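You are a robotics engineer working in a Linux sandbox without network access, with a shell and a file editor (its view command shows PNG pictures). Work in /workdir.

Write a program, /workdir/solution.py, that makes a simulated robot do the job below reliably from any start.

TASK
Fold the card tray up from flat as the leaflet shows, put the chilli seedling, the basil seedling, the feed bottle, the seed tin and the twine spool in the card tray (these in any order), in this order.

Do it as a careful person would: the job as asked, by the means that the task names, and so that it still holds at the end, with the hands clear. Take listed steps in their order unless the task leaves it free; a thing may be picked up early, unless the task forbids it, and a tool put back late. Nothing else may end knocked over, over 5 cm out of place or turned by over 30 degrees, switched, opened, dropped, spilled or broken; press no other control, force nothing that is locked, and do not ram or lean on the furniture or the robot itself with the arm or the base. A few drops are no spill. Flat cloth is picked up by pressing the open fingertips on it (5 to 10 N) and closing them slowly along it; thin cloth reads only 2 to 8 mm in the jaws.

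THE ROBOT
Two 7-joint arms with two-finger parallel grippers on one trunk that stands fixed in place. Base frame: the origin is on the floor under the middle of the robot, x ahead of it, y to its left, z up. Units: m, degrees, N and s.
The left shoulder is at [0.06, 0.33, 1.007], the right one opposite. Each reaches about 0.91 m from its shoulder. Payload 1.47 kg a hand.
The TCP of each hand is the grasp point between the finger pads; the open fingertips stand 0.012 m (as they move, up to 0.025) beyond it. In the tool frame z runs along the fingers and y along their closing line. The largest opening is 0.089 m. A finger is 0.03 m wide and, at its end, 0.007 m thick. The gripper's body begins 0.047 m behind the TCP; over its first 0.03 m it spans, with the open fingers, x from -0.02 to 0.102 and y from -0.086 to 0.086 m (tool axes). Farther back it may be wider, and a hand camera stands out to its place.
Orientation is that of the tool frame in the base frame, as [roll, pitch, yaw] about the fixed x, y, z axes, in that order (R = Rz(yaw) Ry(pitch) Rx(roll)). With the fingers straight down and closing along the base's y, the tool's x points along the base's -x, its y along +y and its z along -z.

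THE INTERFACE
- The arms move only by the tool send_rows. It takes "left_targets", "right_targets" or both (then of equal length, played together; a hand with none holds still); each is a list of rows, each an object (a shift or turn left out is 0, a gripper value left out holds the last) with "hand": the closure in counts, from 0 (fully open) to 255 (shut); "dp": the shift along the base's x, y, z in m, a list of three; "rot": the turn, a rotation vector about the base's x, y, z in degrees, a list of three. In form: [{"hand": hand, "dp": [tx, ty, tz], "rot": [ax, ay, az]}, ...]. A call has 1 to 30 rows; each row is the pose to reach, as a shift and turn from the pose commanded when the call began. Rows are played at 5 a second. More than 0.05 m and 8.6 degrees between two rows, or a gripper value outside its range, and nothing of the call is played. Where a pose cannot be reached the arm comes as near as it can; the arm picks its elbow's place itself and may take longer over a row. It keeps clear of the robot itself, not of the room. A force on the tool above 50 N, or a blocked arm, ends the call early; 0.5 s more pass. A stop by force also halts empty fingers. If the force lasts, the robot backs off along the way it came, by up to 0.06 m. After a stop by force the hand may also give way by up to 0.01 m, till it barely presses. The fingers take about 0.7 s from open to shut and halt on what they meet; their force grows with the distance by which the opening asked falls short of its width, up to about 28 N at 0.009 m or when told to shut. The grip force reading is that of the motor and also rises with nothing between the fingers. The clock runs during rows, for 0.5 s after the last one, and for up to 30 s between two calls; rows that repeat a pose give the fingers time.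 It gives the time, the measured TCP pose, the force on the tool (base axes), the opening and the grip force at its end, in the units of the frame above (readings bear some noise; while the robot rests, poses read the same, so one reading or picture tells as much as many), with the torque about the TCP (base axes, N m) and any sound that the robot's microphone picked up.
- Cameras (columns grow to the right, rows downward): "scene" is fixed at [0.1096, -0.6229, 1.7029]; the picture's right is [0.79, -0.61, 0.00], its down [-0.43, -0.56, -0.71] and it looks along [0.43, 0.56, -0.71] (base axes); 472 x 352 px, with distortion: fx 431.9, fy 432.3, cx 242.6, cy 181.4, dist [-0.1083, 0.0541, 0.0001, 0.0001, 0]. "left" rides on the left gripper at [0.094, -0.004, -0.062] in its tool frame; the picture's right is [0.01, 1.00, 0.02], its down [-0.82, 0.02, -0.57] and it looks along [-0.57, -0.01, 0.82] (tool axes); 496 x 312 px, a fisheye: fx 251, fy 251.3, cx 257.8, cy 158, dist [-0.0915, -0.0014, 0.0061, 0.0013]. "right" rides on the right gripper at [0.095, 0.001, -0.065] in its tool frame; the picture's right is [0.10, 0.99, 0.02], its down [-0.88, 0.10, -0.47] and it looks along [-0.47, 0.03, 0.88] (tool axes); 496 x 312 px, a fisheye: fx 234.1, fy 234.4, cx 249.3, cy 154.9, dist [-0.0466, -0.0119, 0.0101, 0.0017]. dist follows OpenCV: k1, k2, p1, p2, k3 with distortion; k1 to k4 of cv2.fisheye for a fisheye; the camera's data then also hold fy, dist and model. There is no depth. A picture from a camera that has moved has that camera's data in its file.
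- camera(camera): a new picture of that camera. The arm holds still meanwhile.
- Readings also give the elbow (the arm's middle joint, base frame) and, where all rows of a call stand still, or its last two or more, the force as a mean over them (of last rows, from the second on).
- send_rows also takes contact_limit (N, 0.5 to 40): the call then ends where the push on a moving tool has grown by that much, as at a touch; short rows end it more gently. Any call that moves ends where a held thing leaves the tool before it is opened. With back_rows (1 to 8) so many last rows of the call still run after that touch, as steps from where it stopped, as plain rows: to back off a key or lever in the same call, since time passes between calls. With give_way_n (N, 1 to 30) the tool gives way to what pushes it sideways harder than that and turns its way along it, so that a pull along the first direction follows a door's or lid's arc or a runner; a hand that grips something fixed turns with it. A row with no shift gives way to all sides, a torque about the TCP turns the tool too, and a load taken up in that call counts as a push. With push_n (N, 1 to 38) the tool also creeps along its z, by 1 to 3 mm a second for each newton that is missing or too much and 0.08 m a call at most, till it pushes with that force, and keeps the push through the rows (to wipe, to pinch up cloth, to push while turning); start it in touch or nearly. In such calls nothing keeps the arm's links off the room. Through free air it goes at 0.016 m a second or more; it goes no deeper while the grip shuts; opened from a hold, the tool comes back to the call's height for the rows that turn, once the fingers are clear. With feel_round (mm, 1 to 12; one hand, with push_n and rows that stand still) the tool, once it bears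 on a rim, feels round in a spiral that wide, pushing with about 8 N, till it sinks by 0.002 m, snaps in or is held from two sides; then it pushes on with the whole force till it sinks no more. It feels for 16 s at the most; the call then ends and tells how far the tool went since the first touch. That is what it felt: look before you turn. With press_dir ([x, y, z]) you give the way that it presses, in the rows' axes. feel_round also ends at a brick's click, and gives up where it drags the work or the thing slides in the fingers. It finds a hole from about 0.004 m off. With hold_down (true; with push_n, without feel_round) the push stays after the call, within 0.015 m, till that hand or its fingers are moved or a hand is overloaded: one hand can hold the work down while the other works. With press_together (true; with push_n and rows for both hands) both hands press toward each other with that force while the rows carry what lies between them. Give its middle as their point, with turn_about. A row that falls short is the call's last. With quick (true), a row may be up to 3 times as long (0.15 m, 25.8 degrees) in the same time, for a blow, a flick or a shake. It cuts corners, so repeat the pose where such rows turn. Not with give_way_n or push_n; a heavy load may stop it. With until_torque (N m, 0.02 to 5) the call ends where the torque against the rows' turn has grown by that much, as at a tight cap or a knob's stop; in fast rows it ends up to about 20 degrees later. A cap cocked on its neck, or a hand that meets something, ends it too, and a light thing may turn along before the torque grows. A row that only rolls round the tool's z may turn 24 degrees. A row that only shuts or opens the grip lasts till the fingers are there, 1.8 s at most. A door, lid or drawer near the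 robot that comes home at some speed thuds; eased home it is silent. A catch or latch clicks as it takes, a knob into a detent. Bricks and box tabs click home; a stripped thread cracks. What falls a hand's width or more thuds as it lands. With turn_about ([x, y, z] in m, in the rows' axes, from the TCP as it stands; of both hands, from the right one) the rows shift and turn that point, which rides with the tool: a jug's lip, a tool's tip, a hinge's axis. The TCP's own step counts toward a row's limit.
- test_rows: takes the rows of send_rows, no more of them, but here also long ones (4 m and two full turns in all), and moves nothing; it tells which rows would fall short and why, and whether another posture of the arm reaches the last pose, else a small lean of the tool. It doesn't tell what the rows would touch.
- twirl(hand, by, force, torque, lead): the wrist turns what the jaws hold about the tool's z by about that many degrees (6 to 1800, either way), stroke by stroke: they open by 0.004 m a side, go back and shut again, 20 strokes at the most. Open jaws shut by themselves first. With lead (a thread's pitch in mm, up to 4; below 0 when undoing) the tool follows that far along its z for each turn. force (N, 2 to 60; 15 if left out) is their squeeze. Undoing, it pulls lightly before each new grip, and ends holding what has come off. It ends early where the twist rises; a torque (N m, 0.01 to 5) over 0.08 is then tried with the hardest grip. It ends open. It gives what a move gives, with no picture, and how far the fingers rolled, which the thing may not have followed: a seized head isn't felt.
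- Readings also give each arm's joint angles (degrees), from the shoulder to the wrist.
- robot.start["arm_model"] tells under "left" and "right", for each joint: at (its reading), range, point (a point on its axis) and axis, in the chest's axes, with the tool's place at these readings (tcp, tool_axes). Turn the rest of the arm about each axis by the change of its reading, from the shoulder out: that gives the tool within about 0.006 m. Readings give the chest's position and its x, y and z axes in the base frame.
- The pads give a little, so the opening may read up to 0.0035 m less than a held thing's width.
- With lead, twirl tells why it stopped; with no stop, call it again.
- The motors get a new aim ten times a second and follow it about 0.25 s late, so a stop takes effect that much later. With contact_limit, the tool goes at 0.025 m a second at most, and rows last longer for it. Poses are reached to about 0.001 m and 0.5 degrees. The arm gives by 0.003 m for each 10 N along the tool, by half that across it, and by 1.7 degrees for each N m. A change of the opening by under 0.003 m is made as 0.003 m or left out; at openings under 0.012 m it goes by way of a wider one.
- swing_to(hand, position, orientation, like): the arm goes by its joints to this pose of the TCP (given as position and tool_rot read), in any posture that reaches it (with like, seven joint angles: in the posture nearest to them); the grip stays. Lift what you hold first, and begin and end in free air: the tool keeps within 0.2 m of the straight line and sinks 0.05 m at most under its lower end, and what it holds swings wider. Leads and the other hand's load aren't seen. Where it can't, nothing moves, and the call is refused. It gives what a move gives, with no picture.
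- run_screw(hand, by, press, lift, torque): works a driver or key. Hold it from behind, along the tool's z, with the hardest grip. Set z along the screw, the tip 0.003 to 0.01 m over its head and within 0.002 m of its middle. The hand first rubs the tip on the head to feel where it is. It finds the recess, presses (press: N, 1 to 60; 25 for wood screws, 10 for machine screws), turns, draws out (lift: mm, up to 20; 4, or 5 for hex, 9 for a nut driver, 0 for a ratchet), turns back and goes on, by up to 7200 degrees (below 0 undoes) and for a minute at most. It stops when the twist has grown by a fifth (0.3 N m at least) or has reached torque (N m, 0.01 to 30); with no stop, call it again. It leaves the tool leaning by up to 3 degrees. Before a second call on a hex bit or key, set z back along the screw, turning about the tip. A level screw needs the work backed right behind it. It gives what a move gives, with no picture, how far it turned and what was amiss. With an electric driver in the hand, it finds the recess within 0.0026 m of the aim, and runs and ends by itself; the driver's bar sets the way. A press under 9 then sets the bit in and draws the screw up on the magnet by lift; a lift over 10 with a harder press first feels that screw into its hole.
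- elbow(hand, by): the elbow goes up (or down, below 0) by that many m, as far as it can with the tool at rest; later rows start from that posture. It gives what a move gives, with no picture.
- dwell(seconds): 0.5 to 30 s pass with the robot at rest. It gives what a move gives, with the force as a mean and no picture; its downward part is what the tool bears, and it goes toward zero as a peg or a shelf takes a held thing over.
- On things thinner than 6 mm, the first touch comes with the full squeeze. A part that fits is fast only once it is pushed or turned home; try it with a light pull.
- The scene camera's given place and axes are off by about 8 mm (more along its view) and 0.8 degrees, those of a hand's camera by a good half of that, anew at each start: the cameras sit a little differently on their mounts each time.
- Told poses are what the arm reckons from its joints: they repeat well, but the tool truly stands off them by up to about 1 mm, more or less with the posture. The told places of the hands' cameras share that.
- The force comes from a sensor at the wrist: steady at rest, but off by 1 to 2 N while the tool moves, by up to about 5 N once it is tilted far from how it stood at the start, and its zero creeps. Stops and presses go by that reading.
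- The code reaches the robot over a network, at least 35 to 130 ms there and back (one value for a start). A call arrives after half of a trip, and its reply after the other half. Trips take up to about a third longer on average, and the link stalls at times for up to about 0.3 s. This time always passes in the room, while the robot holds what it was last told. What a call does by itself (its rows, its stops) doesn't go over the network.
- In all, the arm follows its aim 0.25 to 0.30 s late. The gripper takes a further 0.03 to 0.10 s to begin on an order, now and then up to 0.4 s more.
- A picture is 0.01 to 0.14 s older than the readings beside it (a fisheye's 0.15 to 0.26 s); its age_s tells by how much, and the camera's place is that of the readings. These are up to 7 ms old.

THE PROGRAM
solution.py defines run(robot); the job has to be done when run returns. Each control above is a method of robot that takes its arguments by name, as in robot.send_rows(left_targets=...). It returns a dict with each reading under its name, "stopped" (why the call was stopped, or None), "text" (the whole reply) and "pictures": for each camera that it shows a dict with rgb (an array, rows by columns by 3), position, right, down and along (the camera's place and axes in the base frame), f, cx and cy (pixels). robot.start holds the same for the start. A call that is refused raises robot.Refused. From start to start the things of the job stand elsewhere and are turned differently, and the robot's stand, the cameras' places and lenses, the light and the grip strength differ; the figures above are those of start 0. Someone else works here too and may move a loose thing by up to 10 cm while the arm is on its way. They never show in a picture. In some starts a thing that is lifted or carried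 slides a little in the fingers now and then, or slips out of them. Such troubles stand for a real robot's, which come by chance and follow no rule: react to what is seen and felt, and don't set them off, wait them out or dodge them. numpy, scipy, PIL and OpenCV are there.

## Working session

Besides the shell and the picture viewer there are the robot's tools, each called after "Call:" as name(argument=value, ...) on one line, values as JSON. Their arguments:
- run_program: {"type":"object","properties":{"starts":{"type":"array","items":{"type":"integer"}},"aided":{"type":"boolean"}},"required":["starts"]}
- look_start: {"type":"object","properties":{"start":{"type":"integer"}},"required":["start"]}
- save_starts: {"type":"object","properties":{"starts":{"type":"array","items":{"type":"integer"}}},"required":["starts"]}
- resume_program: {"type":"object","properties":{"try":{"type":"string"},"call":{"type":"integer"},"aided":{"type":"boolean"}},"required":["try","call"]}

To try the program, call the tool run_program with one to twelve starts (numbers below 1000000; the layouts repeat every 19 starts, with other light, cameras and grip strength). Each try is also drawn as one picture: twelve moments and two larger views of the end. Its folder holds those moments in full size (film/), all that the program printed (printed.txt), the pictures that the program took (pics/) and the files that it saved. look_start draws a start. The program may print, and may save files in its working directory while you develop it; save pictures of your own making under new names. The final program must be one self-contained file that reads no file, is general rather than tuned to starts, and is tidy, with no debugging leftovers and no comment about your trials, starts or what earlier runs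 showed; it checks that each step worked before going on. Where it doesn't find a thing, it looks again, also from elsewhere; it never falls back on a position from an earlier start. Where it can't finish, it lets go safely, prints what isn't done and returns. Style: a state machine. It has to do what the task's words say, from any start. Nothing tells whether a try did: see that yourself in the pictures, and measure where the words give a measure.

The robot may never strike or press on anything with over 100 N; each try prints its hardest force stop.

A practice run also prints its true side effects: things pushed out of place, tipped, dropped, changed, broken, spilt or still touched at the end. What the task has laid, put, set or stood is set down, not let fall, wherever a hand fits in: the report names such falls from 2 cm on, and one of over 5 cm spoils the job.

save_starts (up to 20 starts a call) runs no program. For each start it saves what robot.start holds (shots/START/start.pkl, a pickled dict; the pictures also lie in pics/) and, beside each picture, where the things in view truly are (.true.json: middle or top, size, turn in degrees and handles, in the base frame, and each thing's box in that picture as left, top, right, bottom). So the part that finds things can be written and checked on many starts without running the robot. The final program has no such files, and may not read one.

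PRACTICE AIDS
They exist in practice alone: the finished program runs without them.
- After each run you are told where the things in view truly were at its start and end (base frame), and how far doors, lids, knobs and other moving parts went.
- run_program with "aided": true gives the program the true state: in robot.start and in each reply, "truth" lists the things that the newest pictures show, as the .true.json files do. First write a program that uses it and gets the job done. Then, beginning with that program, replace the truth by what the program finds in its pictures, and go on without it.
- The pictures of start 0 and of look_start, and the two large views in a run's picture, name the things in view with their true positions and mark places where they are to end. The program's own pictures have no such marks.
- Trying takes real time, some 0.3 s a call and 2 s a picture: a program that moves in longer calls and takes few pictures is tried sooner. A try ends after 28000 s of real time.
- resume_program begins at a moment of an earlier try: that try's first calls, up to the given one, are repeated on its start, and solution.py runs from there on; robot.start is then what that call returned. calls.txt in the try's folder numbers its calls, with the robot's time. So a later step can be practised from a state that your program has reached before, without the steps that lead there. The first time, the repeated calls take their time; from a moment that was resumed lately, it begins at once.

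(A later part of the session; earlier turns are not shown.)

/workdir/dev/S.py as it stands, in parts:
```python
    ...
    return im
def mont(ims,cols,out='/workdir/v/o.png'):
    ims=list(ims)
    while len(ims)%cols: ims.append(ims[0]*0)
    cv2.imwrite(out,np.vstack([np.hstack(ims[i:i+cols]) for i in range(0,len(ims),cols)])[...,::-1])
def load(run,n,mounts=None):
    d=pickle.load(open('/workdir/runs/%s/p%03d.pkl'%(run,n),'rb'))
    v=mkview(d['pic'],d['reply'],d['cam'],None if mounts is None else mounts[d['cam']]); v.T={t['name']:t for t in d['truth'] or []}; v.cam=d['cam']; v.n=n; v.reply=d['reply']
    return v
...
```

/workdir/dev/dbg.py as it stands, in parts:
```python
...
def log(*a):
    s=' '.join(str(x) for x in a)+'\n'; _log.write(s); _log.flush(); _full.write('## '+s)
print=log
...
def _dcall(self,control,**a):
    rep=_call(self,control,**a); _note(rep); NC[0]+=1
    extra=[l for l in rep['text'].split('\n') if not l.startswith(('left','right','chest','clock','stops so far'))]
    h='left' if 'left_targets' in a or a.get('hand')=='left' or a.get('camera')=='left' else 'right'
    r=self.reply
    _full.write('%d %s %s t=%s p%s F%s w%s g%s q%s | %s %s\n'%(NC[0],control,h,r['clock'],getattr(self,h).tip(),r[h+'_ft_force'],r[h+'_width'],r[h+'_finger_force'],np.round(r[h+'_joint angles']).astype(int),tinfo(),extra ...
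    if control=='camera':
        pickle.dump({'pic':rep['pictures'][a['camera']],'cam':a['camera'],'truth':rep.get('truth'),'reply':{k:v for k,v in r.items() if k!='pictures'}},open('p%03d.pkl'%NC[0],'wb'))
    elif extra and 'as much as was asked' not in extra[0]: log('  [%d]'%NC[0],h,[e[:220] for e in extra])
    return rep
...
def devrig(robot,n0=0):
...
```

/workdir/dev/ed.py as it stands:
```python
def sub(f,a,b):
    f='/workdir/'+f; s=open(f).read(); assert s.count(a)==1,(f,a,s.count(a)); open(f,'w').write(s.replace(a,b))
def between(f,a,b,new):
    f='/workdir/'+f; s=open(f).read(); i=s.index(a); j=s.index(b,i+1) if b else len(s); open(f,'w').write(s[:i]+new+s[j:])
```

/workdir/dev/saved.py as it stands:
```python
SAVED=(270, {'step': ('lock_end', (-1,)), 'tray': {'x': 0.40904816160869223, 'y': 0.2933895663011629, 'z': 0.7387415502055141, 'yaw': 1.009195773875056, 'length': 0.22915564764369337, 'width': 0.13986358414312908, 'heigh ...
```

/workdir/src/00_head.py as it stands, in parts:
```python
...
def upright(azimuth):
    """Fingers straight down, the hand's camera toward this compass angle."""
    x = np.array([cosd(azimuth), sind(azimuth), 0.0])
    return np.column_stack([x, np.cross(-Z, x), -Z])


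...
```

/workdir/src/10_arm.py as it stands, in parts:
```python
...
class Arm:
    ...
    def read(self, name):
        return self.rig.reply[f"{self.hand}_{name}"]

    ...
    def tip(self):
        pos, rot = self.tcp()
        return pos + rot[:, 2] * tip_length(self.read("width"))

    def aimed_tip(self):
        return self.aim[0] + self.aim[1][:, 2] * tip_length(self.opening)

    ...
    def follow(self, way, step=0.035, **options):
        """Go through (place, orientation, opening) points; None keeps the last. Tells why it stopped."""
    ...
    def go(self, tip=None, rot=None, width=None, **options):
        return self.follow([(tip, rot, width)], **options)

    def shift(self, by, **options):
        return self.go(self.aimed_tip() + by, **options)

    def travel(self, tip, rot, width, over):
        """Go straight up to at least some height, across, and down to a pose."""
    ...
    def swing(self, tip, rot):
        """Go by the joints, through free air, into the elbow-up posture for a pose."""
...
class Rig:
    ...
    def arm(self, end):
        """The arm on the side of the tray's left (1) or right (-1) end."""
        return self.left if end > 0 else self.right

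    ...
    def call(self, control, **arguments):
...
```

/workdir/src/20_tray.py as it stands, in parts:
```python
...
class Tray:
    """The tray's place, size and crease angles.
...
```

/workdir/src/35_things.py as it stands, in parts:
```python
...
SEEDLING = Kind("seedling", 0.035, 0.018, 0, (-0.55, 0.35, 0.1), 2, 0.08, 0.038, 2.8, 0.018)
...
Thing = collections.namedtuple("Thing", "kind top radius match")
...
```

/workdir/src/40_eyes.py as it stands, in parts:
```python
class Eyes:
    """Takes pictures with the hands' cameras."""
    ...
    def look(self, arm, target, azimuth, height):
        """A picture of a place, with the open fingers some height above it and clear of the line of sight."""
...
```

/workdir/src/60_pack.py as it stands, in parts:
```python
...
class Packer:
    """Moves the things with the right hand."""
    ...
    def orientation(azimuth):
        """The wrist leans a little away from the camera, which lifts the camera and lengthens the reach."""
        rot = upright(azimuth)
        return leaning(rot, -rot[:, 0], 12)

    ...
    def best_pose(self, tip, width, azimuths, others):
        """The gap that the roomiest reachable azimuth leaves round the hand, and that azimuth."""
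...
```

```bash
cd /workdir; grep -E "^(246|247|248) " runs/053_start190/full.txt | cut -c1-420; grep -E "^(325|326) " runs/053_start190/full.txt | cut -c150-420; sed -n '245,248p' runs/053_start190/calls.txt | cut -c1-300; for r in 194 203 195 193; do for n in $(grep roll_end runs/053_start$r/log.txt | sed -E 's/^\[([0-9]*)\].*/\1/'); do dev/fl 053_start$r $((n+3)) $((n+6)) 's/q\[[^]]*\] //; s/[lr][bf]e=[-0-9]* //g; s/ \[0\.[0-9]*, 0\.[0-9]*, 0\.7[0-9]*\].* t0//; s/p\[[-0-9. ]* (0\.[78][0-9]*) *\]/z\1/'; echo; done; done
```

```text
246 send_rows right t=532.8 p[0.604  0.1639 0.7701] F[1.2, 2.0, 1.3] w0.0363 g1.2 q[ 38  77  18  24 -17  77  62] | bw=87 fw=87 lbe=94 lfe=95 rbe=89 rfe=89 riw=41 row=88 rwt=98 [0.636, 0.265, 0.742] -107.0 t0 []
247 send_rows right t=533.8 p[0.6028 0.1613 0.7685] F[-4.0, -5.5, 4.0] w0.0187 g26.8 q[ 38  79  19  21 -17  80  62] | bw=87 fw=87 lbe=94 lfe=95 rbe=90 rfe=90 riw=64 row=89 rwt=97 [0.636, 0.265, 0.742] -106.0 t0 []
248 send_rows right t=537.0 p[0.602  0.1621 0.8104] F[-0.4, 0.2, 0.7] w0.03 g0.2 q[40 71  6 27 -5 79 60] | bw=87 fw=87 lbe=94 lfe=95 rbe=89 rfe=89 riw=36 row=62 rwt=66 [0.636, 0.265, 0.742] -106.0 t0 []
iw=34 row=56 rwt=61 [0.637, 0.267, 0.742] -106.0 t0 []
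 riw=34 row=64 rwt=80 [0.637, 0.267, 0.742] -106.0 t0 []
245 531.5 s send_rows
246 532.8 s send_rows
247 533.8 s send_rows
248 537.0 s send_rows
323 right t=674.2 z0.7643 F[-0.1, -0.7, 5.1] w0.0248 g1.7 | bw=86 fw=88 riw=49 row=91 rwt=99 
324 right t=678.0 z0.7516 F[0.9, 3.6, -3.7] w0.0107 g4.5 | bw=86 fw=88 riw=108 row=90 rwt=70 
325 right t=679.0 z0.752 F[0.6, 2.1, -3.4] w0.0092 g21.1 | bw=86 fw=88 riw=110 row=90 rwt=71 
326 right t=682.3 z0.8188 F[-0.1, -1.1, 0.3] w0.0305 g0.0 | bw=86 fw=88 riw=102 row=90 rwt=77 

403 left t=834.1 z0.7622 F[0.5, -0.5, 2.5] w0.0245 g1.3 | bw=88 fw=88 liw=52 low=89 lwt=99 riw=92 row=89 rwt=87 
404 left t=838.0 z0.7523 F[-1.9, -1.3, -4.8] w0.0092 g4.4 | bw=88 fw=88 liw=108 low=90 lwt=72 riw=92 row=89 rwt=87 
405 left t=839.2 z0.7523 F[-1.1, -3.2, -5.2] w0.0092 g28.0 | bw=88 fw=88 liw=108 low=90 lwt=72 riw=92 row=89 rwt=87 
406 left t=842.0 z0.8192 F[-0.3, 0.4, -0.4] w0.0305 g0.1 | bw=88 fw=88 liw=102 low=90 lwt=77 riw=92 row=89 rwt=87 

280 right t=571.8 z0.7703 F[-1.0, -5.3, 6.6] w0.0205 g10.0 | bw=87 fw=87 riw=56 row=90 rwt=99 
281 right t=575.8 z0.7519 F[1.3, 6.5, -5.6] w0.0108 g4.0 | bw=87 fw=87 riw=108 row=90 rwt=70 
282 right t=577.2 z0.7523 F[0.1, 4.2, -3.6] w0.0092 g27.9 | bw=87 fw=87 riw=109 row=90 rwt=71 
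283 right t=580.5 z0.8246 F[0.1, -0.2, 0.1] w0.0304 g0.0 | bw=87 fw=87 riw=102 row=90 rwt=77 

363 left t=735.2 z0.767 F[0.0, -1.4, 3.0] w0.024 g1.0 | bw=88 fw=88 liw=54 low=90 lwt=99 riw=93 row=90 rwt=86 
364 left t=739.2 z0.7501 F[-0.6, -2.1, -7.4] w0.0097 g7.2 | bw=88 fw=88 liw=110 low=90 lwt=70 riw=93 row=90 rwt=86 [0.414, 0.218, 0.742] -89.0 t1 
365 left t=740.2 z0.7496 F[-0.5, -2.3, -7.6] w0.0092 g27.3 | bw=88 fw=88 liw=109 low=90 lwt=71 riw=93 row=90 rwt=86 [0.414, 0.218, 0.742] -89.0 t1 
366 left t=743.0 z0.8231 F[0.0, 0.3, -0.5] w0.0304 g0.0 | bw=88 fw=88 liw=102 low=90 lwt=78 riw=93 row=90 rwt=86 

243 right t=518.7 z0.7658 F[0.7, 0.6, 3.6] w0.024 g2.2 | bw=87 fw=89 riw=48 row=90 rwt=99 
244 right t=522.6 z0.7493 F[2.1, 5.5, -4.4] w0.0116 g5.6 | bw=87 fw=89 riw=108 row=90 rwt=70 
245 right t=523.7 z0.7496 F[1.0, 3.3, -4.7] w0.0092 g27.6 | bw=87 fw=89 riw=110 row=90 rwt=71 
246 right t=527.0 z0.8202 F[0.4, 0.3, -0.9] w0.03 g0.1 | bw=87 fw=89 riw=101 row=90 rwt=78 

317 left t=672.6 z0.7639 F[1.1, -0.4, 5.1] w0.0244 g1.8 | bw=88 fw=89 liw=50 low=90 lwt=99 riw=92 row=90 rwt=87 
318 left t=676.5 z0.7485 F[1.0, -3.5, -4.3] w0.0132 g8.8 | bw=88 fw=89 liw=105 low=90 lwt=70 riw=92 row=90 rwt=87 
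319 left t=677.5 z0.7489 F[0.2, -1.5, -5.2] w0.0092 g27.6 | bw=88 fw=89 liw=109 low=90 lwt=71 riw=92 row=90 rwt=87 
320 left t=680.8 z0.8194 F[0.2, -0.4, 0.4] w0.0304 g0.0 | bw=88 fw=89 liw=101 low=90 lwt=78 riw=92 row=90 rwt=87 

280 right t=591.7 z0.7747 F[-0.7, -1.1, 6.2] w0.0245 g2.9 | bw=87 fw=88 riw=48 row=90 rwt=99 
281 right t=595.5 z0.7605 F[0.5, 5.2, -4.1] w0.0112 g4.8 | bw=87 fw=88 riw=107 row=90 rwt=70 
282 right t=596.6 z0.7604 F[-0.1, 3.6, -2.3] w0.0094 g22.8 | bw=87 fw=88 riw=109 row=90 rwt=71 
283 right t=599.8 z0.8288 F[-0.2, 0.1, 0.1] w0.0302 g0.1 | bw=87 fw=88 riw=102 row=90 rwt=78 

343 left t=721.0 z0.7716 F[1.2, -1.3, 3.6] w0.0248 g0.7 | bw=88 fw=88 liw=52 low=89 lwt=98 riw=91 row=89 rwt=88 
344 left t=724.9 z0.7585 F[0.6, -5.1, -4.5] w0.0104 g5.2 | bw=88 fw=88 liw=109 low=90 lwt=70 riw=91 row=89 rwt=88 
345 left t=725.9 z0.7588 F[-0.2, -3.8, -3.8] w0.0094 g26.1 | bw=88 fw=88 liw=109 low=90 lwt=71 riw=91 row=89 rwt=88 
346 left t=728.7 z0.8282 F[0.8, 0.3, 0.7] w0.0302 g0.1 | bw=88 fw=88 liw=101 low=90 lwt=78 riw=91 row=89 rwt=88 
```

```bash
cd /workdir; grep -h "pick.*seedling" runs/0[3-5]*/log.txt | cut -c1-60 | tr '\n' ';'; echo; python3 - <<'E'
import pickle,glob
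last=None
for f in sorted(glob.glob('runs/053_start195/p*.pkl')):
    n=int(f[-7:-4])
    if n<400: continue
    d=pickle.load(open(f,'rb'))
    for t in d['truth'] or []:
        if 'basil' in t['name']:
            t={k:v for k,v in t.items() if k not in('box','name')}
            if t!=last: print(n,t)
            last=t
E
dev/fl 053_start195 441 446 's/q\[.*//'; dev/fl 053_start195 515 521 's/q\[.*//'; for r in 194 203 193; do for n in $(grep "pick.*seedling" runs/053_start$r/log.txt | sed -E 's/^\[([0-9]*)\].*/\1/'); do awk -v a=$((n+6)) -v b=$((n+14)) '$1+0>=a && $1+0<=b' runs/053_start$r/full.txt | sed -E 's/.* (w0[.0-9]*) (g[.0-9]*) q.*(left the).*/\1 \2 SLIP/; s/.* (w0[.0-9]*) (g[.0-9]*) q.*/\1 \2/' | tr '\n' ','; echo; done; done
```

```text
[429] 960s pick(1,) seedling w0.0327 4.8N;While picking a thing up: the fingers met something on their;[520] 1149s pick(3,) seedling w0.0346 2.9N;[390] 821s pick(2,) seedling w0.0313 1.2N;[433] 912s pick(3,) seedling w0.0283 3.3N;[416] 887s pick(1,) seedling w0.0324 4.3N;[489] 1035s pick(3,) seedling w0.0324 4.3N;[512] 1066s pick(2,) seedling w0.0340 2.8N;[548] 1139s pick(3,) seedling w0.0325 4.8N;[426] 915s pick(2,) seedling w0.0292 4.8N;[465] 993s pick(3,) seedling w0.0328 3.6N;[471] 966s pick(2,) seedling w0.0293 3.8N;[509] 1041s pick(3,) seedling w0.0293 4.1N;
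404 {'centre': [0.448, -0.182, 0.784], 'size': [0.038, 0.039, 0.08], 'yaw': -86.0, 'tilt': 0, 'foot_top_z': [0.744, 0.824]}
443 {'centre': [0.534, 0.154, 0.882], 'size': [0.038, 0.039, 0.08], 'yaw': -142.0, 'tilt': 0, 'foot_top_z': [0.842, 0.922]}
450 {'centre': [0.534, 0.155, 0.779], 'size': [0.038, 0.039, 0.08], 'yaw': -142.0, 'tilt': 0, 'foot_top_z': [0.739, 0.819]}
441 right t=918.9 p[0.5353 0.1549 0.859 ] F[0.8, 0.8, -0.7] w0.0292 g4.2 
442 dwell right t=920.0 p[0.5355 0.1545 0.8589] F[0.8, 0.9, -0.6] w0.0292 g4.4 
444 right t=924.8 p[0.5357 0.1547 0.7789] F[0.6, 0.8, -0.5] w0.0292 g4.9 
445 right t=928.3 p[0.5356 0.1546 0.7558] F[0.8, 1.2, -0.2] w0.0292 g4.8 
446 right t=929.8 p[0.5354 0.1543 0.7561] F[0.7, 0.9, 0.0] w0.046 g0.0 
515 right t=1065.7 p[ 0.5911 -0.1197  0.8675] F[0.9, 1.0, -0.6] w0.0348 g12.9 
516 right t=1069.0 p[0.4917 0.1109 0.8675] F[1.6, 1.2, -0.5] w0.0348 g13.4 
517 dwell right t=1070.1 p[0.4915 0.1104 0.8672] F[1.6, 1.1, -0.8] w0.0348 g12.8 
519 right t=1074.9 p[0.4918 0.111  0.7866] F[1.4, 1.0, -0.6] w0.0348 g12.9 
520 right t=1078.4 p[0.492  0.1106 0.7638] F[1.6, 0.7, -0.1] w0.0348 g13.1 
521 right t=1079.8 p[0.4921 0.1103 0.7635] F[1.7, 1.0, -0.1] w0.0432 g0.0 
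w0.0405 g0.1,w0.0375 g0.2,w0.034 g3.7,w0.034 g3.0,w0.034 g3.1,w0.034 g2.8,w0.034 g2.7,w0.034 g2.6,w0.034 g2.6,
w0.0408 g0.0,w0.038 g0.9,w0.0345 g2.4,w0.0325 g5.3,w0.0325 g5.3,w0.0325 g4.6,w0.0325 g4.8,w0.0325 g5.4,w0.0325 g5.0,
w0.0411 g0.1,w0.0372 g0.0,w0.0343 g0.8,w0.0308 g2.7,w0.0293 g4.2,w0.0293 g4.1,w0.0293 g4.2,w0.0293 g3.8,w0.0293 g4.2,
w0.0411 g0.0,w0.0372 g0.0,w0.0343 g0.5,w0.0304 g2.3,w0.0293 g3.9,w0.0293 g4.4,w0.0293 g3.9,w0.0293 g4.1,w0.0293 g4.4,
w0.0407 g0.4,w0.0382 g0.4,w0.0349 g1.9,w0.0324 g3.8,w0.0324 g4.6,w0.0324 g3.5,w0.0324 g4.3,w0.0324 g3.9,w0.0324 g4.5,
w0.0403 g0.0,w0.0382 g0.5,w0.0349 g1.9,w0.0324 g4.8,w0.0324 g5.0,w0.0324 g3.8,w0.0324 g4.3,w0.0324 g3.9,w0.0324 g4.2,
```

```bash
cd /workdir; cat > dev/x2.py <<'E'
def run(robot):
  try:
    g=devrig(robot); arm=g.right; eyes=Eyes(g)
    arm.swing(np.array([0.42,-0.25,1.0]),upright(-90))
    eyes.look(arm,np.array([0.46,-0.13,0.75]),0,0.22)
    k=int(TR['basil seedling']['centre'][0]*1000+TR['basil seedling']['yaw'])%2
    for name,limit in (('basil seedling',4.0+2*k),('chilli seedling',7.0-2*k)):
        t=TR[name]; foot=t['foot_top_z'][0]; tip=np.r_[t['centre'][:2],foot+0.018]
        o=TR['chilli seedling' if name[0]=='b' else 'basil seedling']
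        others=[Thing(SEEDLING,np.r_[TR[n]['centre'][:2],TR[n]['foot_top_z'][1]-0.045],0.018,1) for n in ('chilli seedling','basil seedling','feed bottle','seed tin','twine spool') if n!=name]
        tr=Tray(foot-0.006); tr['y']=2; az=Packer(g,eyes,tr).best_pose(tip,0.054,range(-90,91,10),others)
        arm.travel(tip+0.09*Z,Packer.orientation(az[1]),0.054,tip[2]+0.11)
        arm.go(tip,step=0.005,contact_limit=3); arm.go(width=0.041,step=0.005); out=[]
        while arm.read('finger_force')<limit and arm.opening>0.018:
            arm.follow([(None,None,arm.opening-0.0034),(None,None,None)]); g.call('dwell',seconds=0.5)
            out.append('%.1f/%.1f:%.1f'%(arm.opening*1e3,arm.read('width')*1e3,arm.read('finger_force')))
        g.call('dwell',seconds=15)
        arm.go(width=0.05,step=0.005); arm.shift(0.11*Z,step=0.015)
        log(name[:5],t['size'],'gap%.3f'%az[0],*out)
  except Exception: log(traceback.format_exc())
E
cd dev; python3 - <<'E'
from ed import *
sub('dev/dbg.py',"if not l.startswith(('left','right','chest','clock','stops so far'))]","if not l.startswith(('left_','right_','chest','clock','stops so far'))]")
E
cd ..; dev/mk dev/x2.py
```

```text
(no output)
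```

Call:
run_program(starts=[195,194,203,196], aided=true)

```text
start 195: the program ran to its end; ended at 92 s after 36 calls; force stops 0; side effects: order chilli broken; picture: runs/054_start195/film.png
truly, at the start (base frame, m): card tray middle [0.66, 0.167, 0.737], turned -101.0 degrees; chilli seedling middle [0.426, -0.117, 0.784], turned 152.0 degrees; card tray inside top [0.664, 0.166, 0.739], turned -101.0 degrees; basil seedling middle [0.448, -0.182, 0.784], turned -86.0 degrees; feed bottle middle [0.591, -0.119, 0.784], turned 26.0 degrees; seed tin middle [0.519, -0.107, 0.764], turned 78.0 degrees; twine spool middle [0.553, -0.185, 0.769], turned -135.0 degrees; parts board middle [0.501, -0.144, 0.74], turned -94.0 degrees; seed cloth middle [0.641, -0.407, 0.76], its own corners [[0.55, -0.364, 0.75], [0.615, -0.409, 0.737], [0.726, -0.447, 0.737], [0.644, -0.366, 0.774]], 14% lying open; card tray right front ear middle [0.543, 0.045, 0.737], turned to 0.0 degrees (shut 90.0, open 0.0); card tray front wall middle [0.567, 0.184, 0.737], turned to 0.0 degrees (shut 90.0, open 0.0); card tray right outer wall middle [0.634, 0.027, 0.737], turned to 0.0 degrees (shut 90.0, open 0.0); card tray right inner wall middle [0.623, -0.032, 0.737], turned to 0.0 degrees (shut 90.0, open 0.0); card tray right wall top middle [0.629, -0.003, 0.737], turned to 0.0 degrees (shut 90.0, open 0.0); card tray left front ear middle [0.595, 0.323, 0.737], turned to 0.0 degrees (shut 90.0, open 0.0); card tray left outer wall middle [0.686, 0.306, 0.737], turned to 0.0 degrees (shut 90.0, open 0.0)
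truly, at the end (base frame, m): card tray middle [0.66, 0.167, 0.737], turned -101.0 degrees; chilli seedling middle [0.427, -0.117, 0.784], turned 152.0 degrees; card tray inside top [0.664, 0.166, 0.739], turned -101.0 degrees; basil seedling middle [0.448, -0.181, 0.784], turned -86.0 degrees; feed bottle middle [0.591, -0.119, 0.784], turned 26.0 degrees; seed tin middle [0.519, -0.107, 0.764], turned 78.0 degrees; twine spool middle [0.553, -0.185, 0.769], turned -135.0 degrees; parts board middle [0.501, -0.144, 0.74], turned -94.0 degrees; card tray right front ear middle [0.543, 0.045, 0.737], turned to 0.0 degrees (shut 90.0, open 0.0); card tray right inner wall middle [0.623, -0.032, 0.737], turned to 0.0 degrees (shut 90.0, open 0.0); card tray right wall top middle [0.629, -0.003, 0.737], turned to 0.0 degrees (shut 90.0, open 0.0); card tray right outer wall middle [0.634, 0.027, 0.737], turned to 0.0 degrees (shut 90.0, open 0.0); card tray front wall middle [0.567, 0.184, 0.737], turned to 0.0 degrees (shut 90.0, open 0.0); card tray right back ear middle [0.726, 0.01, 0.737], turned to 0.0 degrees (shut 90.0, open 0.0); card tray left front ear middle [0.595, 0.323, 0.737], turned to 0.0 degrees (shut 90.0, open 0.0); seed cloth middle [0.641, -0.407, 0.76], its own corners [[0.55, -0.364, 0.75], [0.615, -0.409, 0.737], [0.726, -0.447, 0.737], [0.644, -0.366, 0.774]], 14% lying open
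truly, parts that move: card tray right front ear turns from 90 (shut) to 0 (open) degrees: 0 at the start, 0 to 0 on the way, 0 at the end; card tray front wall turns from 90 (shut) to 0 (open) degrees: 0 at the start, 0 to 0 on the way, 0 at the end; card tray right outer wall turns from 90 (shut) to 0 (open) degrees: 0 at the start, 0 to 0 on the way, 0 at the end; card tray right inner wall turns from 90 (shut) to 0 (open) degrees: 0 at the start, 0 to 0 on the way, 0 at the end; card tray right wall top turns from 90 (shut) to 0 (open) degrees: 0 at the start, 0 to 0 on the way, 0 at the end; card tray left front ear turns from 90 (shut) to 0 (open) degrees: 0 at the start, 0 to 0 on the way, 0 at the end; card tray left outer wall turns from 90 (shut) to 0 (open) degrees: 0 at the start, 0 to 0 on the way, 0 at the end; card tray right back ear turns from 90 (shut) to 0 (open) degrees: 0 at the start, 0 to 0 on the way, 0 at the end

start 194: the program ran to its end; ended at 82 s after 30 calls; force stops 0; side effects: none; picture: runs/054_start194/film.png
truly, at the start (base frame, m): card tray middle [0.411, 0.266, 0.74], turned -101.0 degrees; chilli seedling middle [0.387, -0.046, 0.787], turned 64.0 degrees; card tray inside top [0.414, 0.265, 0.741], turned -101.0 degrees; basil seedling middle [0.396, -0.137, 0.787], turned -162.0 degrees; feed bottle middle [0.545, -0.084, 0.784], turned -9.0 degrees; seed tin middle [0.463, -0.075, 0.768], turned 158.0 degrees; twine spool middle [0.493, -0.156, 0.769], turned -109.0 degrees; parts board middle [0.449, -0.099, 0.742], turned -103.0 degrees; card tray right inner wall middle [0.375, 0.077, 0.74], turned to -0.0 degrees (shut 90.0, open 0.0); card tray right back ear middle [0.469, 0.119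, 0.74], turned to -0.0 degrees (shut 90.0, open 0.0); card tray right wall top middle [0.38, 0.105, 0.74], turned to -0.0 degrees (shut 90.0, open 0.0); card tray right outer wall middle [0.385, 0.133, 0.74], turned to 0.0 degrees (shut 90.0, open 0.0); card tray front wall middle [0.326, 0.282, 0.74], turned to -0.0 degrees (shut 90.0, open 0.0); card tray back wall middle [0.496, 0.249, 0.74], turned to -0.0 degrees (shut 90.0, open 0.0); card tray right front ear middle [0.303, 0.151, 0.74], turned to 0.0 degrees (shut 90.0, open 0.0); seed cloth middle [0.659, -0.299, 0.762], its own corners [[0.559, -0.289, 0.752], [0.635, -0.31, 0.739], [0.753, -0.308, 0.739], [0.648, -0.26, 0.776]], 14% lying open
truly, at the end (base frame, m): card tray middle [0.411, 0.266, 0.74], turned -101.0 degrees; chilli seedling middle [0.389, -0.047, 0.787], turned 64.0 degrees; card tray inside top [0.414, 0.265, 0.741], turned -101.0 degrees; basil seedling middle [0.396, -0.136, 0.787], turned -162.0 degrees; feed bottle middle [0.545, -0.084, 0.784], turned -9.0 degrees; seed tin middle [0.463, -0.075, 0.768], turned 158.0 degrees; twine spool middle [0.493, -0.156, 0.769], turned -109.0 degrees; parts board middle [0.449, -0.099, 0.742], turned -103.0 degrees; card tray right inner wall middle [0.375, 0.077, 0.74], turned to -0.0 degrees (shut 90.0, open 0.0); card tray right wall top middle [0.38, 0.105, 0.74], turned to -0.0 degrees (shut 90.0, open 0.0); card tray right outer wall middle [0.385, 0.133, 0.74], turned to 0.0 degrees (shut 90.0, open 0.0); card tray right back ear middle [0.469, 0.119, 0.74], turned to -0.0 degrees (shut 90.0, open 0.0); card tray right front ear middle [0.303, 0.151, 0.74], turned to 0.0 degrees (shut 90.0, open 0.0); card tray front wall middle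 [0.326, 0.282, 0.74], turned to -0.0 degrees (shut 90.0, open 0.0); card tray back wall middle [0.496, 0.249, 0.74], turned to -0.0 degrees (shut 90.0, open 0.0); card tray left outer wall middle [0.437, 0.398, 0.74], turned to 0.0 degrees (shut 90.0, open 0.0)
truly, parts that move: card tray right inner wall turns from 90 (shut) to 0 (open) degrees: -0 at the start, -0 to -0 on the way, -0 at the end; card tray right back ear turns from 90 (shut) to 0 (open) degrees: -0 at the start, -0 to -0 on the way, -0 at the end; card tray right wall top turns from 90 (shut) to 0 (open) degrees: -0 at the start, -0 to -0 on the way, -0 at the end; card tray right outer wall turns from 90 (shut) to 0 (open) degrees: 0 at the start, 0 to 0 on the way, 0 at the end; card tray front wall turns from 90 (shut) to 0 (open) degrees: -0 at the start, -0 to -0 on the way, -0 at the end; card tray back wall turns from 90 (shut) to 0 (open) degrees: -0 at the start, -0 to -0 on the way, -0 at the end; card tray right front ear turns from 90 (shut) to 0 (open) degrees: 0 at the start, 0 to 0 on the way, 0 at the end; card tray left outer wall turns from 90 (shut) to 0 (open) degrees: 0 at the start, 0 to 0 on the way, 0 at the end

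start 203: the program ran to its end; ended at 94 s after 42 calls; force stops 0; side effects: order chilli broken; picture: runs/054_start203/film.png
truly, at the start (base frame, m): card tray middle [0.363, 0.24, 0.74], turned -112.0 degrees; chilli seedling middle [0.363, -0.068, 0.783], turned 40.0 degrees; card tray inside top [0.367, 0.238, 0.742], turned -112.0 degrees; basil seedling middle [0.4, -0.149, 0.783], turned 53.0 degrees; feed bottle middle [0.537, -0.066, 0.785], turned -114.0 degrees; seed tin middle [0.442, -0.082, 0.767], turned 41.0 degrees; twine spool middle [0.495, -0.152, 0.77], turned -29.0 degrees; parts board middle [0.448, -0.109, 0.743], turned -88.0 degrees; card tray back wall middle [0.454, 0.203, 0.74], turned to 0.0 degrees (shut 90.0, open 0.0); card tray front wall middle [0.273, 0.278, 0.74], turned to 0.0 degrees (shut 90.0, open 0.0); card tray left outer wall middle [0.418, 0.372, 0.74], turned to 0.0 degrees (shut 90.0, open 0.0); card tray right back ear middle [0.398, 0.072, 0.74], turned to 0.0 degrees (shut 90.0, open 0.0); card tray left wall top middle [0.43, 0.401, 0.74], turned to 0.0 degrees (shut 90.0, open 0.0); card tray left back ear middle [0.507, 0.335, 0.74], turned to 0.0 degrees (shut 90.0, open 0.0); card tray right inner wall middle [0.285, 0.051, 0.74], turned to 0.0 degrees (shut 90.0, open 0.0); card tray left front ear middle [0.328, 0.409, 0.74], turned to 0.0 degrees (shut 90.0, open 0.0)
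truly, at the end (base frame, m): card tray middle [0.363, 0.24, 0.74], turned -112.0 degrees; chilli seedling middle [0.362, -0.068, 0.783], turned 40.0 degrees; card tray inside top [0.367, 0.238, 0.742], turned -112.0 degrees; basil seedling middle [0.399, -0.149, 0.783], turned 53.0 degrees; feed bottle middle [0.537, -0.066, 0.785], turned -114.0 degrees; seed tin middle [0.442, -0.082, 0.767], turned 41.0 degrees; twine spool middle [0.495, -0.152, 0.77], turned -29.0 degrees; parts board middle [0.448, -0.109, 0.743], turned -88.0 degrees; card tray right inner wall middle [0.285, 0.051, 0.74], turned to 0.0 degrees (shut 90.0, open 0.0); card tray right back ear middle [0.398, 0.072, 0.74], turned to 0.0 degrees (shut 90.0, open 0.0); card tray right wall top middle [0.297, 0.079, 0.74], turned to 0.0 degrees (shut 90.0, open 0.0); card tray right outer wall middle [0.309, 0.108, 0.74], turned to 0.0 degrees (shut 90.0, open 0.0); card tray right front ear middle [0.219, 0.145, 0.74], turned to 0.0 degrees (shut 90.0, open 0.0); card tray back wall middle [0.454, 0.203, 0.74], turned to 0.0 degrees (shut 90.0, open 0.0); card tray front wall middle [0.273, 0.278, 0.74], turned to 0.0 degrees (shut 90.0, open 0.0); card tray left outer wall middle [0.418, 0.372, 0.74], turned to 0.0 degrees (shut 90.0, open 0.0)
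truly, parts that move: card tray back wall turns from 90 (shut) to 0 (open) degrees: 0 at the start, 0 to 0 on the way, 0 at the end; card tray front wall turns from 90 (shut) to 0 (open) degrees: 0 at the start, 0 to 0 on the way, 0 at the end; card tray left outer wall turns from 90 (shut) to 0 (open) degrees: 0 at the start, 0 to 0 on the way, 0 at the end; card tray right back ear turns from 90 (shut) to 0 (open) degrees: 0 at the start, 0 to 0 on the way, 0 at the end; card tray left wall top turns from 90 (shut) to 0 (open) degrees: 0 at the start, 0 to 0 on the way, 0 at the end; card tray left back ear turns from 90 (shut) to 0 (open) degrees: 0 at the start, 0 to 0 on the way, 0 at the end; card tray right inner wall turns from 90 (shut) to 0 (open) degrees: 0 at the start, 0 to 0 on the way, 0 at the end; card tray left front ear turns from 90 (shut) to 0 (open) degrees: 0 at the start, 0 to 0 on the way, 0 at the end

start 196: the program ran to its end; ended at 91 s after 38 calls; force stops 0; side effects: none; picture: runs/054_start196/film.png
truly, at the start (base frame, m): card tray middle [0.51, 0.192, 0.739], turned -52.0 degrees; chilli seedling middle [0.461, -0.132, 0.783], turned -114.0 degrees; card tray inside top [0.513, 0.194, 0.741], turned -52.0 degrees; basil seedling middle [0.499, -0.217, 0.783], turned -3.0 degrees; feed bottle middle [0.634, -0.126, 0.786], turned 82.0 degrees; seed tin middle [0.552, -0.135, 0.766], turned -23.0 degrees; twine spool middle [0.603, -0.198, 0.769], turned -117.0 degrees; card tray front wall middle [0.434, 0.133, 0.739], turned to 0.0 degrees (shut 90.0, open 0.0); parts board middle [0.543, -0.175, 0.742], turned -86.0 degrees; card tray left front ear middle [0.347, 0.247, 0.739], turned to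 0.0 degrees (shut 90.0, open 0.0); card tray left outer wall middle [0.421, 0.306, 0.739], turned to 0.0 degrees (shut 90.0, open 0.0); card tray left wall top middle [0.401, 0.331, 0.739], turned to 0.0 degrees (shut 90.0, open 0.0); card tray back wall middle [0.586, 0.251, 0.739], turned to 0.0 degrees (shut 90.0, open 0.0); card tray right front ear middle [0.524, 0.02, 0.739], turned to 0.0 degrees (shut 90.0, open 0.0); card tray left inner wall middle [0.383, 0.355, 0.739], turned to 0.0 degrees (shut 90.0, open 0.0); card tray right outer wall middle [0.599, 0.077, 0.739], turned to 0.0 degrees (shut 90.0, open 0.0)
truly, at the end (base frame, m): card tray middle [0.51, 0.192, 0.739], turned -52.0 degrees; chilli seedling middle [0.462, -0.132, 0.783], turned -114.0 degrees; card tray inside top [0.513, 0.194, 0.741], turned -52.0 degrees; basil seedling middle [0.499, -0.217, 0.783], turned -2.0 degrees; feed bottle middle [0.634, -0.126, 0.786], turned 82.0 degrees; seed tin middle [0.552, -0.135, 0.766], turned -23.0 degrees; twine spool middle [0.603, -0.198, 0.769], turned -117.0 degrees; parts board middle [0.543, -0.175, 0.742], turned -86.0 degrees; card tray right front ear middle [0.524, 0.02, 0.739], turned to 0.0 degrees (shut 90.0, open 0.0); card tray right inner wall middle [0.637, 0.029, 0.739], turned to 0.0 degrees (shut 90.0, open 0.0); card tray right wall top middle [0.619, 0.053, 0.739], turned to 0.0 degrees (shut 90.0, open 0.0); card tray right outer wall middle [0.599, 0.077, 0.739], turned to 0.0 degrees (shut 90.0, open 0.0); card tray front wall middle [0.434, 0.133, 0.739], turned to 0.0 degrees (shut 90.0, open 0.0); card tray left front ear middle [0.347, 0.247, 0.739], turned to 0.0 degrees (shut 90.0, open 0.0); card tray left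 outer wall middle [0.421, 0.306, 0.739], turned to 0.0 degrees (shut 90.0, open 0.0); card tray left wall top middle [0.401, 0.331, 0.739], turned to 0.0 degrees (shut 90.0, open 0.0)
truly, parts that move: card tray front wall turns from 90 (shut) to 0 (open) degrees: 0 at the start, 0 to 0 on the way, 0 at the end; card tray left front ear turns from 90 (shut) to 0 (open) degrees: 0 at the start, 0 to 0 on the way, 0 at the end; card tray left outer wall turns from 90 (shut) to 0 (open) degrees: 0 at the start, 0 to 0 on the way, 0 at the end; card tray left wall top turns from 90 (shut) to 0 (open) degrees: 0 at the start, 0 to 0 on the way, 0 at the end; card tray back wall turns from 90 (shut) to 0 (open) degrees: 0 at the start, 0 to 0 on the way, 0 at the end; card tray right front ear turns from 90 (shut) to 0 (open) degrees: 0 at the start, 0 to 0 on the way, 0 at the end; card tray left inner wall turns from 90 (shut) to 0 (open) degrees: 0 at the start, 0 to 0 on the way, 0 at the end; card tray right outer wall turns from 90 (shut) to 0 (open) degrees: 0 at the start, 0 to 0 on the way, 0 at the end
```

```bash
cd /workdir; for r in runs/054*; do echo $r; cut -c1-170 $r/log.txt; done
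```

```text
runs/054_start194
  [2] right ["right joints allow a turn about the tool's z of: [150.0, -200.0]"]
  [5] right ["right joints allow a turn about the tool's z of: [80.0, -270.0]"]
  [6] right ["right joints allow a turn about the tool's z of: [70.0, -280.0]"]
  [7] right ["right joints allow a turn about the tool's z of: [70.0, -280.0]"]
  [8] right ["right joints allow a turn about the tool's z of: [70.0, -280.0]"]
  [10] right ["right joints allow a turn about the tool's z of: [70.0, -280.0]"]
  [12] right ["right joints allow a turn about the tool's z of: [70.0, -280.0]"]
  [15] right ["right joints allow a turn about the tool's z of: [70.0, -280.0]"]
  [16] right ["right joints allow a turn about the tool's z of: [80.0, -270.0]"]
basil [0.039, 0.04, 0.081] gap0.014 37.6/38.0:0.6 34.2/34.5:2.7 30.8/32.5:5.4
  [17] right ["right joints allow a turn about the tool's z of: [210.0, -140.0]"]
  [18] right ["right joints allow a turn about the tool's z of: [260.0, -130.0]"]
  [19] right ["right joints allow a turn about the tool's z of: [260.0, -130.0]"]
  [20] right ["right joints allow a turn about the tool's z of: [260.0, -130.0]"]
  [22] right ["right joints allow a turn about the tool's z of: [260.0, -130.0]"]
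  [24] right ["right joints allow a turn about the tool's z of: [260.0, -130.0]"]
  [26] right ["right joints allow a turn about the tool's z of: [260.0, -130.0]"]
  [29] right ["right joints allow a turn about the tool's z of: [260.0, -130.0]"]
  [30] right ["right joints allow a turn about the tool's z of: [220.0, -140.0]"]
chill [0.039, 0.04, 0.081] gap0.014 37.6/37.5:0.2 34.2/34.5:2.4 30.8/32.5:4.3 27.4/29.5:7.6
runs/054_start195
  [2] right ["right joints allow a turn about the tool's z of: [150.0, -200.0]"]
  [5] right ["right joints allow a turn about the tool's z of: [230.0, -130.0]"]
  [6] right ["right joints allow a turn about the tool's z of: [270.0, -110.0]"]
  [7] right ["right joints allow a turn about the tool's z of: [270.0, -110.0]"]
  [8] right ["right joints allow a turn about the tool's z of: [240.0, -110.0]"]
  [10] right ["right joints allow a turn about the tool's z of: [240.0, -110.0]"]
  [12] right ["right joints allow a turn about the tool's z of: [240.0, -110.0]", 'stopped in row 2 (right hand): the held thing left the tool; the commanded pose is now 
  [13] right ["right joints allow a turn about the tool's z of: [240.0, -110.0]"]
  [15] right ["right joints allow a turn about the tool's z of: [240.0, -110.0]"]
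  [18] right ["right joints allow a turn about the tool's z of: [270.0, -110.0]"]
  [19] right ["right joints allow a turn about the tool's z of: [230.0, -130.0]"]
basil [0.038, 0.039, 0.08] gap0.011 37.6/38.0:0.1 34.2/34.8:1.9 30.8/32.0:3.4 27.4/29.2:7.5
  [20] right ["right joints allow a turn about the tool's z of: [100.0, -250.0]"]
  [21] right ["right joints allow a turn about the tool's z of: [90.0, -290.0]"]
  [22] right ["right joints allow a turn about the tool's z of: [90.0, -290.0]"]
  [23] right ["right joints allow a turn about the tool's z of: [90.0, -290.0]"]
  [25] right ["right joints allow a turn about the tool's z of: [90.0, -290.0]"]
  [27] right ["right joints allow a turn about the tool's z of: [90.0, -290.0]", 'stopped in row 2 (right hand): the held thing left the tool; the commanded pose is now t
  [28] right ["right joints allow a turn about the tool's z of: [90.0, -290.0]"]
  [30] right ["right joints allow a turn about the tool's z of: [90.0, -290.0]"]
  [32] right ["right joints allow a turn about the tool's z of: [90.0, -290.0]"]
  [35] right ["right joints allow a turn about the tool's z of: [90.0, -290.0]"]
  [36] right ["right joints allow a turn about the tool's z of: [100.0, -250.0]"]
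chill [0.038, 0.039, 0.08] gap0.012 37.6/38.0:0.0 34.2/34.4:2.7 30.8/31.6:1.3 27.4/28.4:4.5 24.0/26.8:8.4
runs/054_start196
  [2] right ["right joints allow a turn about the tool's z of: [150.0, -200.0]"]
  [5] right ["right joints allow a turn about the tool's z of: [110.0, -230.0]"]
  [6] right ["right joints allow a turn about the tool's z of: [170.0, -270.0]"]
  [7] right ["right joints allow a turn about the tool's z of: [170.0, -270.0]"]
  [8] right ["right joints allow a turn about the tool's z of: [170.0, -270.0]"]
  [10] right ["right joints allow a turn about the tool's z of: [170.0, -270.0]", 'stopped in row 2 (right hand): the held thing left the tool; the commanded pose is now 
  [11] right ["right joints allow a turn about the tool's z of: [170.0, -270.0]"]
  [13] right ["right joints allow a turn about the tool's z of: [170.0, -270.0]", 'stopped in row 2 (right hand): the held thing left the tool; the commanded pose is now 
  [14] right ["right joints allow a turn about the tool's z of: [170.0, -270.0]"]
  [16] right ["right joints allow a turn about the tool's z of: [170.0, -270.0]"]
  [18] right ["right joints allow a turn about the tool's z of: [170.0, -270.0]"]
  [21] right ["right joints allow a turn about the tool's z of: [170.0, -270.0]"]
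  [22] right ["right joints allow a turn about the tool's z of: [110.0, -230.0]"]
basil [0.036, 0.037, 0.075] gap0.015 37.6/37.2:0.0 34.2/34.0:0.6 30.8/31.2:1.6 27.4/28.8:3.2 24.0/26.4:8.9
  [23] right ["right joints allow a turn about the tool's z of: [120.0, -220.0]"]
  [24] right ["right joints allow a turn about the tool's z of: [180.0, -260.0]"]
  [25] right ["right joints allow a turn about the tool's z of: [180.0, -260.0]"]
  [26] right ["right joints allow a turn about the tool's z of: [180.0, -260.0]"]
  [28] right ["right joints allow a turn about the tool's z of: [180.0, -260.0]"]
  [30] right ["right joints allow a turn about the tool's z of: [180.0, -260.0]"]
  [32] right ["right joints allow a turn about the tool's z of: [180.0, -260.0]"]
  [34] right ["right joints allow a turn about the tool's z of: [180.0, -260.0]"]
  [37] right ["right joints allow a turn about the tool's z of: [180.0, -260.0]"]
  [38] right ["right joints allow a turn about the tool's z of: [130.0, -220.0]"]
chill [0.036, 0.037, 0.075] gap0.015 37.6/38.0:0.1 34.2/34.4:0.9 30.8/30.8:3.1 27.4/29.2:6.0 24.0/26.8:7.3
runs/054_start203
  [2] right ["right joints allow a turn about the tool's z of: [150.0, -200.0]"]
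  [5] right ["right joints allow a turn about the tool's z of: [90.0, -260.0]"]
  [6] right ["right joints allow a turn about the tool's z of: [80.0, -270.0]"]
  [7] right ["right joints allow a turn about the tool's z of: [80.0, -270.0]"]
  [8] right ["right joints allow a turn about the tool's z of: [80.0, -270.0]"]
  [10] right ["right joints allow a turn about the tool's z of: [80.0, -270.0]"]
  [12] right ["right joints allow a turn about the tool's z of: [80.0, -270.0]", 'stopped in row 2 (right hand): the held thing left the tool; the commanded pose is now t
  [13] right ["right joints allow a turn about the tool's z of: [80.0, -270.0]"]
  [15] right ["right joints allow a turn about the tool's z of: [80.0, -270.0]"]
  [17] right ["right joints allow a turn about the tool's z of: [80.0, -270.0]"]
  [20] right ["right joints allow a turn about the tool's z of: [80.0, -270.0]"]
  [21] right ["right joints allow a turn about the tool's z of: [100.0, -260.0]"]
basil [0.035, 0.036, 0.072] gap0.015 37.6/38.1:0.0 34.2/34.1:0.4 30.8/31.2:0.7 27.4/27.9:3.8 24.0/26.4:8.4
  [22] right ["right joints allow a turn about the tool's z of: [160.0, -240.0]"]
  [23] right ["right joints allow a turn about the tool's z of: [90.0, -260.0]"]
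  [24] right ["right joints allow a turn about the tool's z of: [90.0, -280.0]"]
  [25] right ["right joints allow a turn about the tool's z of: [90.0, -280.0]"]
  [27] right ["right joints allow a turn about the tool's z of: [90.0, -250.0]"]
  [29] right ["right joints allow a turn about the tool's z of: [100.0, -250.0]", 'stopped in row 2 (right hand): the held thing left the tool; the commanded pose is now 
  [30] right ["right joints allow a turn about the tool's z of: [90.0, -280.0]"]
  [32] right ["right joints allow a turn about the tool's z of: [100.0, -250.0]", 'stopped in row 2 (right hand): the held thing left the tool; the commanded pose is now 
  [33] right ["right joints allow a turn about the tool's z of: [100.0, -250.0]", 'stopped in row 1 (right hand): the held thing left the tool; the commanded pose is now 
  [35] right ["right joints allow a turn about the tool's z of: [100.0, -250.0]", 'stopped in row 2 (right hand): the held thing left the tool; the commanded pose is now 
  [36] right ["right joints allow a turn about the tool's z of: [100.0, -250.0]"]
  [38] right ["right joints allow a turn about the tool's z of: [100.0, -250.0]"]
  [41] right ["right joints allow a turn about the tool's z of: [100.0, -280.0]"]
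  [42] right ["right joints allow a turn about the tool's z of: [160.0, -240.0]"]
chill [0.035, 0.036, 0.072] gap0.015 37.6/37.6:0.1 34.2/34.1:0.9 30.8/31.2:1.6 29.9/28.4:2.3 26.5/27.5:3.0 23.1/25.5:6.8
```

```bash
cd /workdir/dev; python3 - <<'E'
from ed import *
sub('dev/dbg.py',"('left_','right_','chest'","('left_','right_','left joints allow','right joints allow','chest'")
import pickle,cv2,numpy as np
ims=[]
for r,n in (('053_start195',429),('053_start195',443),('053_start195',468),('053_start195',482)):
    d=pickle.load(open('/workdir/runs/%s/p%03d.pkl'%(r,n),'rb')); im=d['pic']['rgb']
    y0=110 if n in(429,468) else 170
    ims.append(cv2.resize(im[y0:y0+140,170:330],None,fx=4,fy=4,interpolation=cv2.INTER_CUBIC))
cv2.imwrite('/workdir/v/o.png',np.vstack([np.hstack(ims[:2]),np.hstack(ims[2:])])[...,::-1])
E
```

```text
(no output)
```

View /workdir/v/o.png

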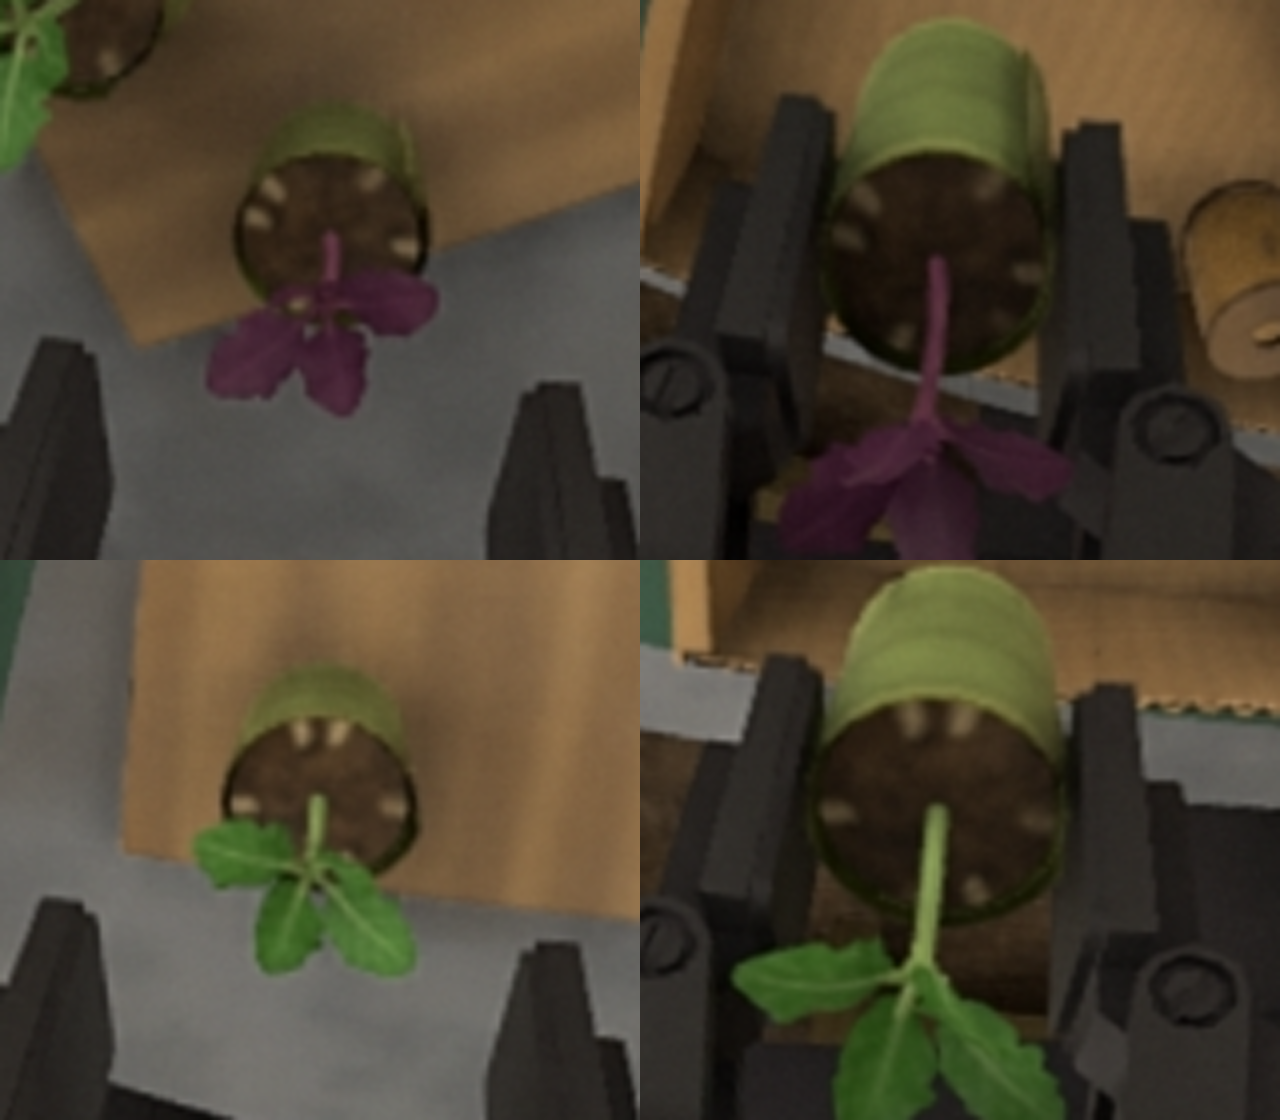

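```bash
cd /workdir; cat > dev/x1.py <<'E'
def trial(j):
    arm=j.rig.right
    arm.go(np.array([0.5,-0.1,0.95]),upright(0)); p=arm.aimed_tip()
    arm.go(np.array([0.9,-0.1,0.95])); log(repr(j.rig.reply['stopped']),[l for l in j.rig.reply['text'].split('\n') if not l.startswith(('left_','right_','chest'))],list(j.rig.reply),arm.tip(),arm.aimed_tip())
    arm.go(p); log(arm.tip(),p)
E
dev/mk dev/saved.py dev/j.py dev/x1.py
```

```text
(no output)
```

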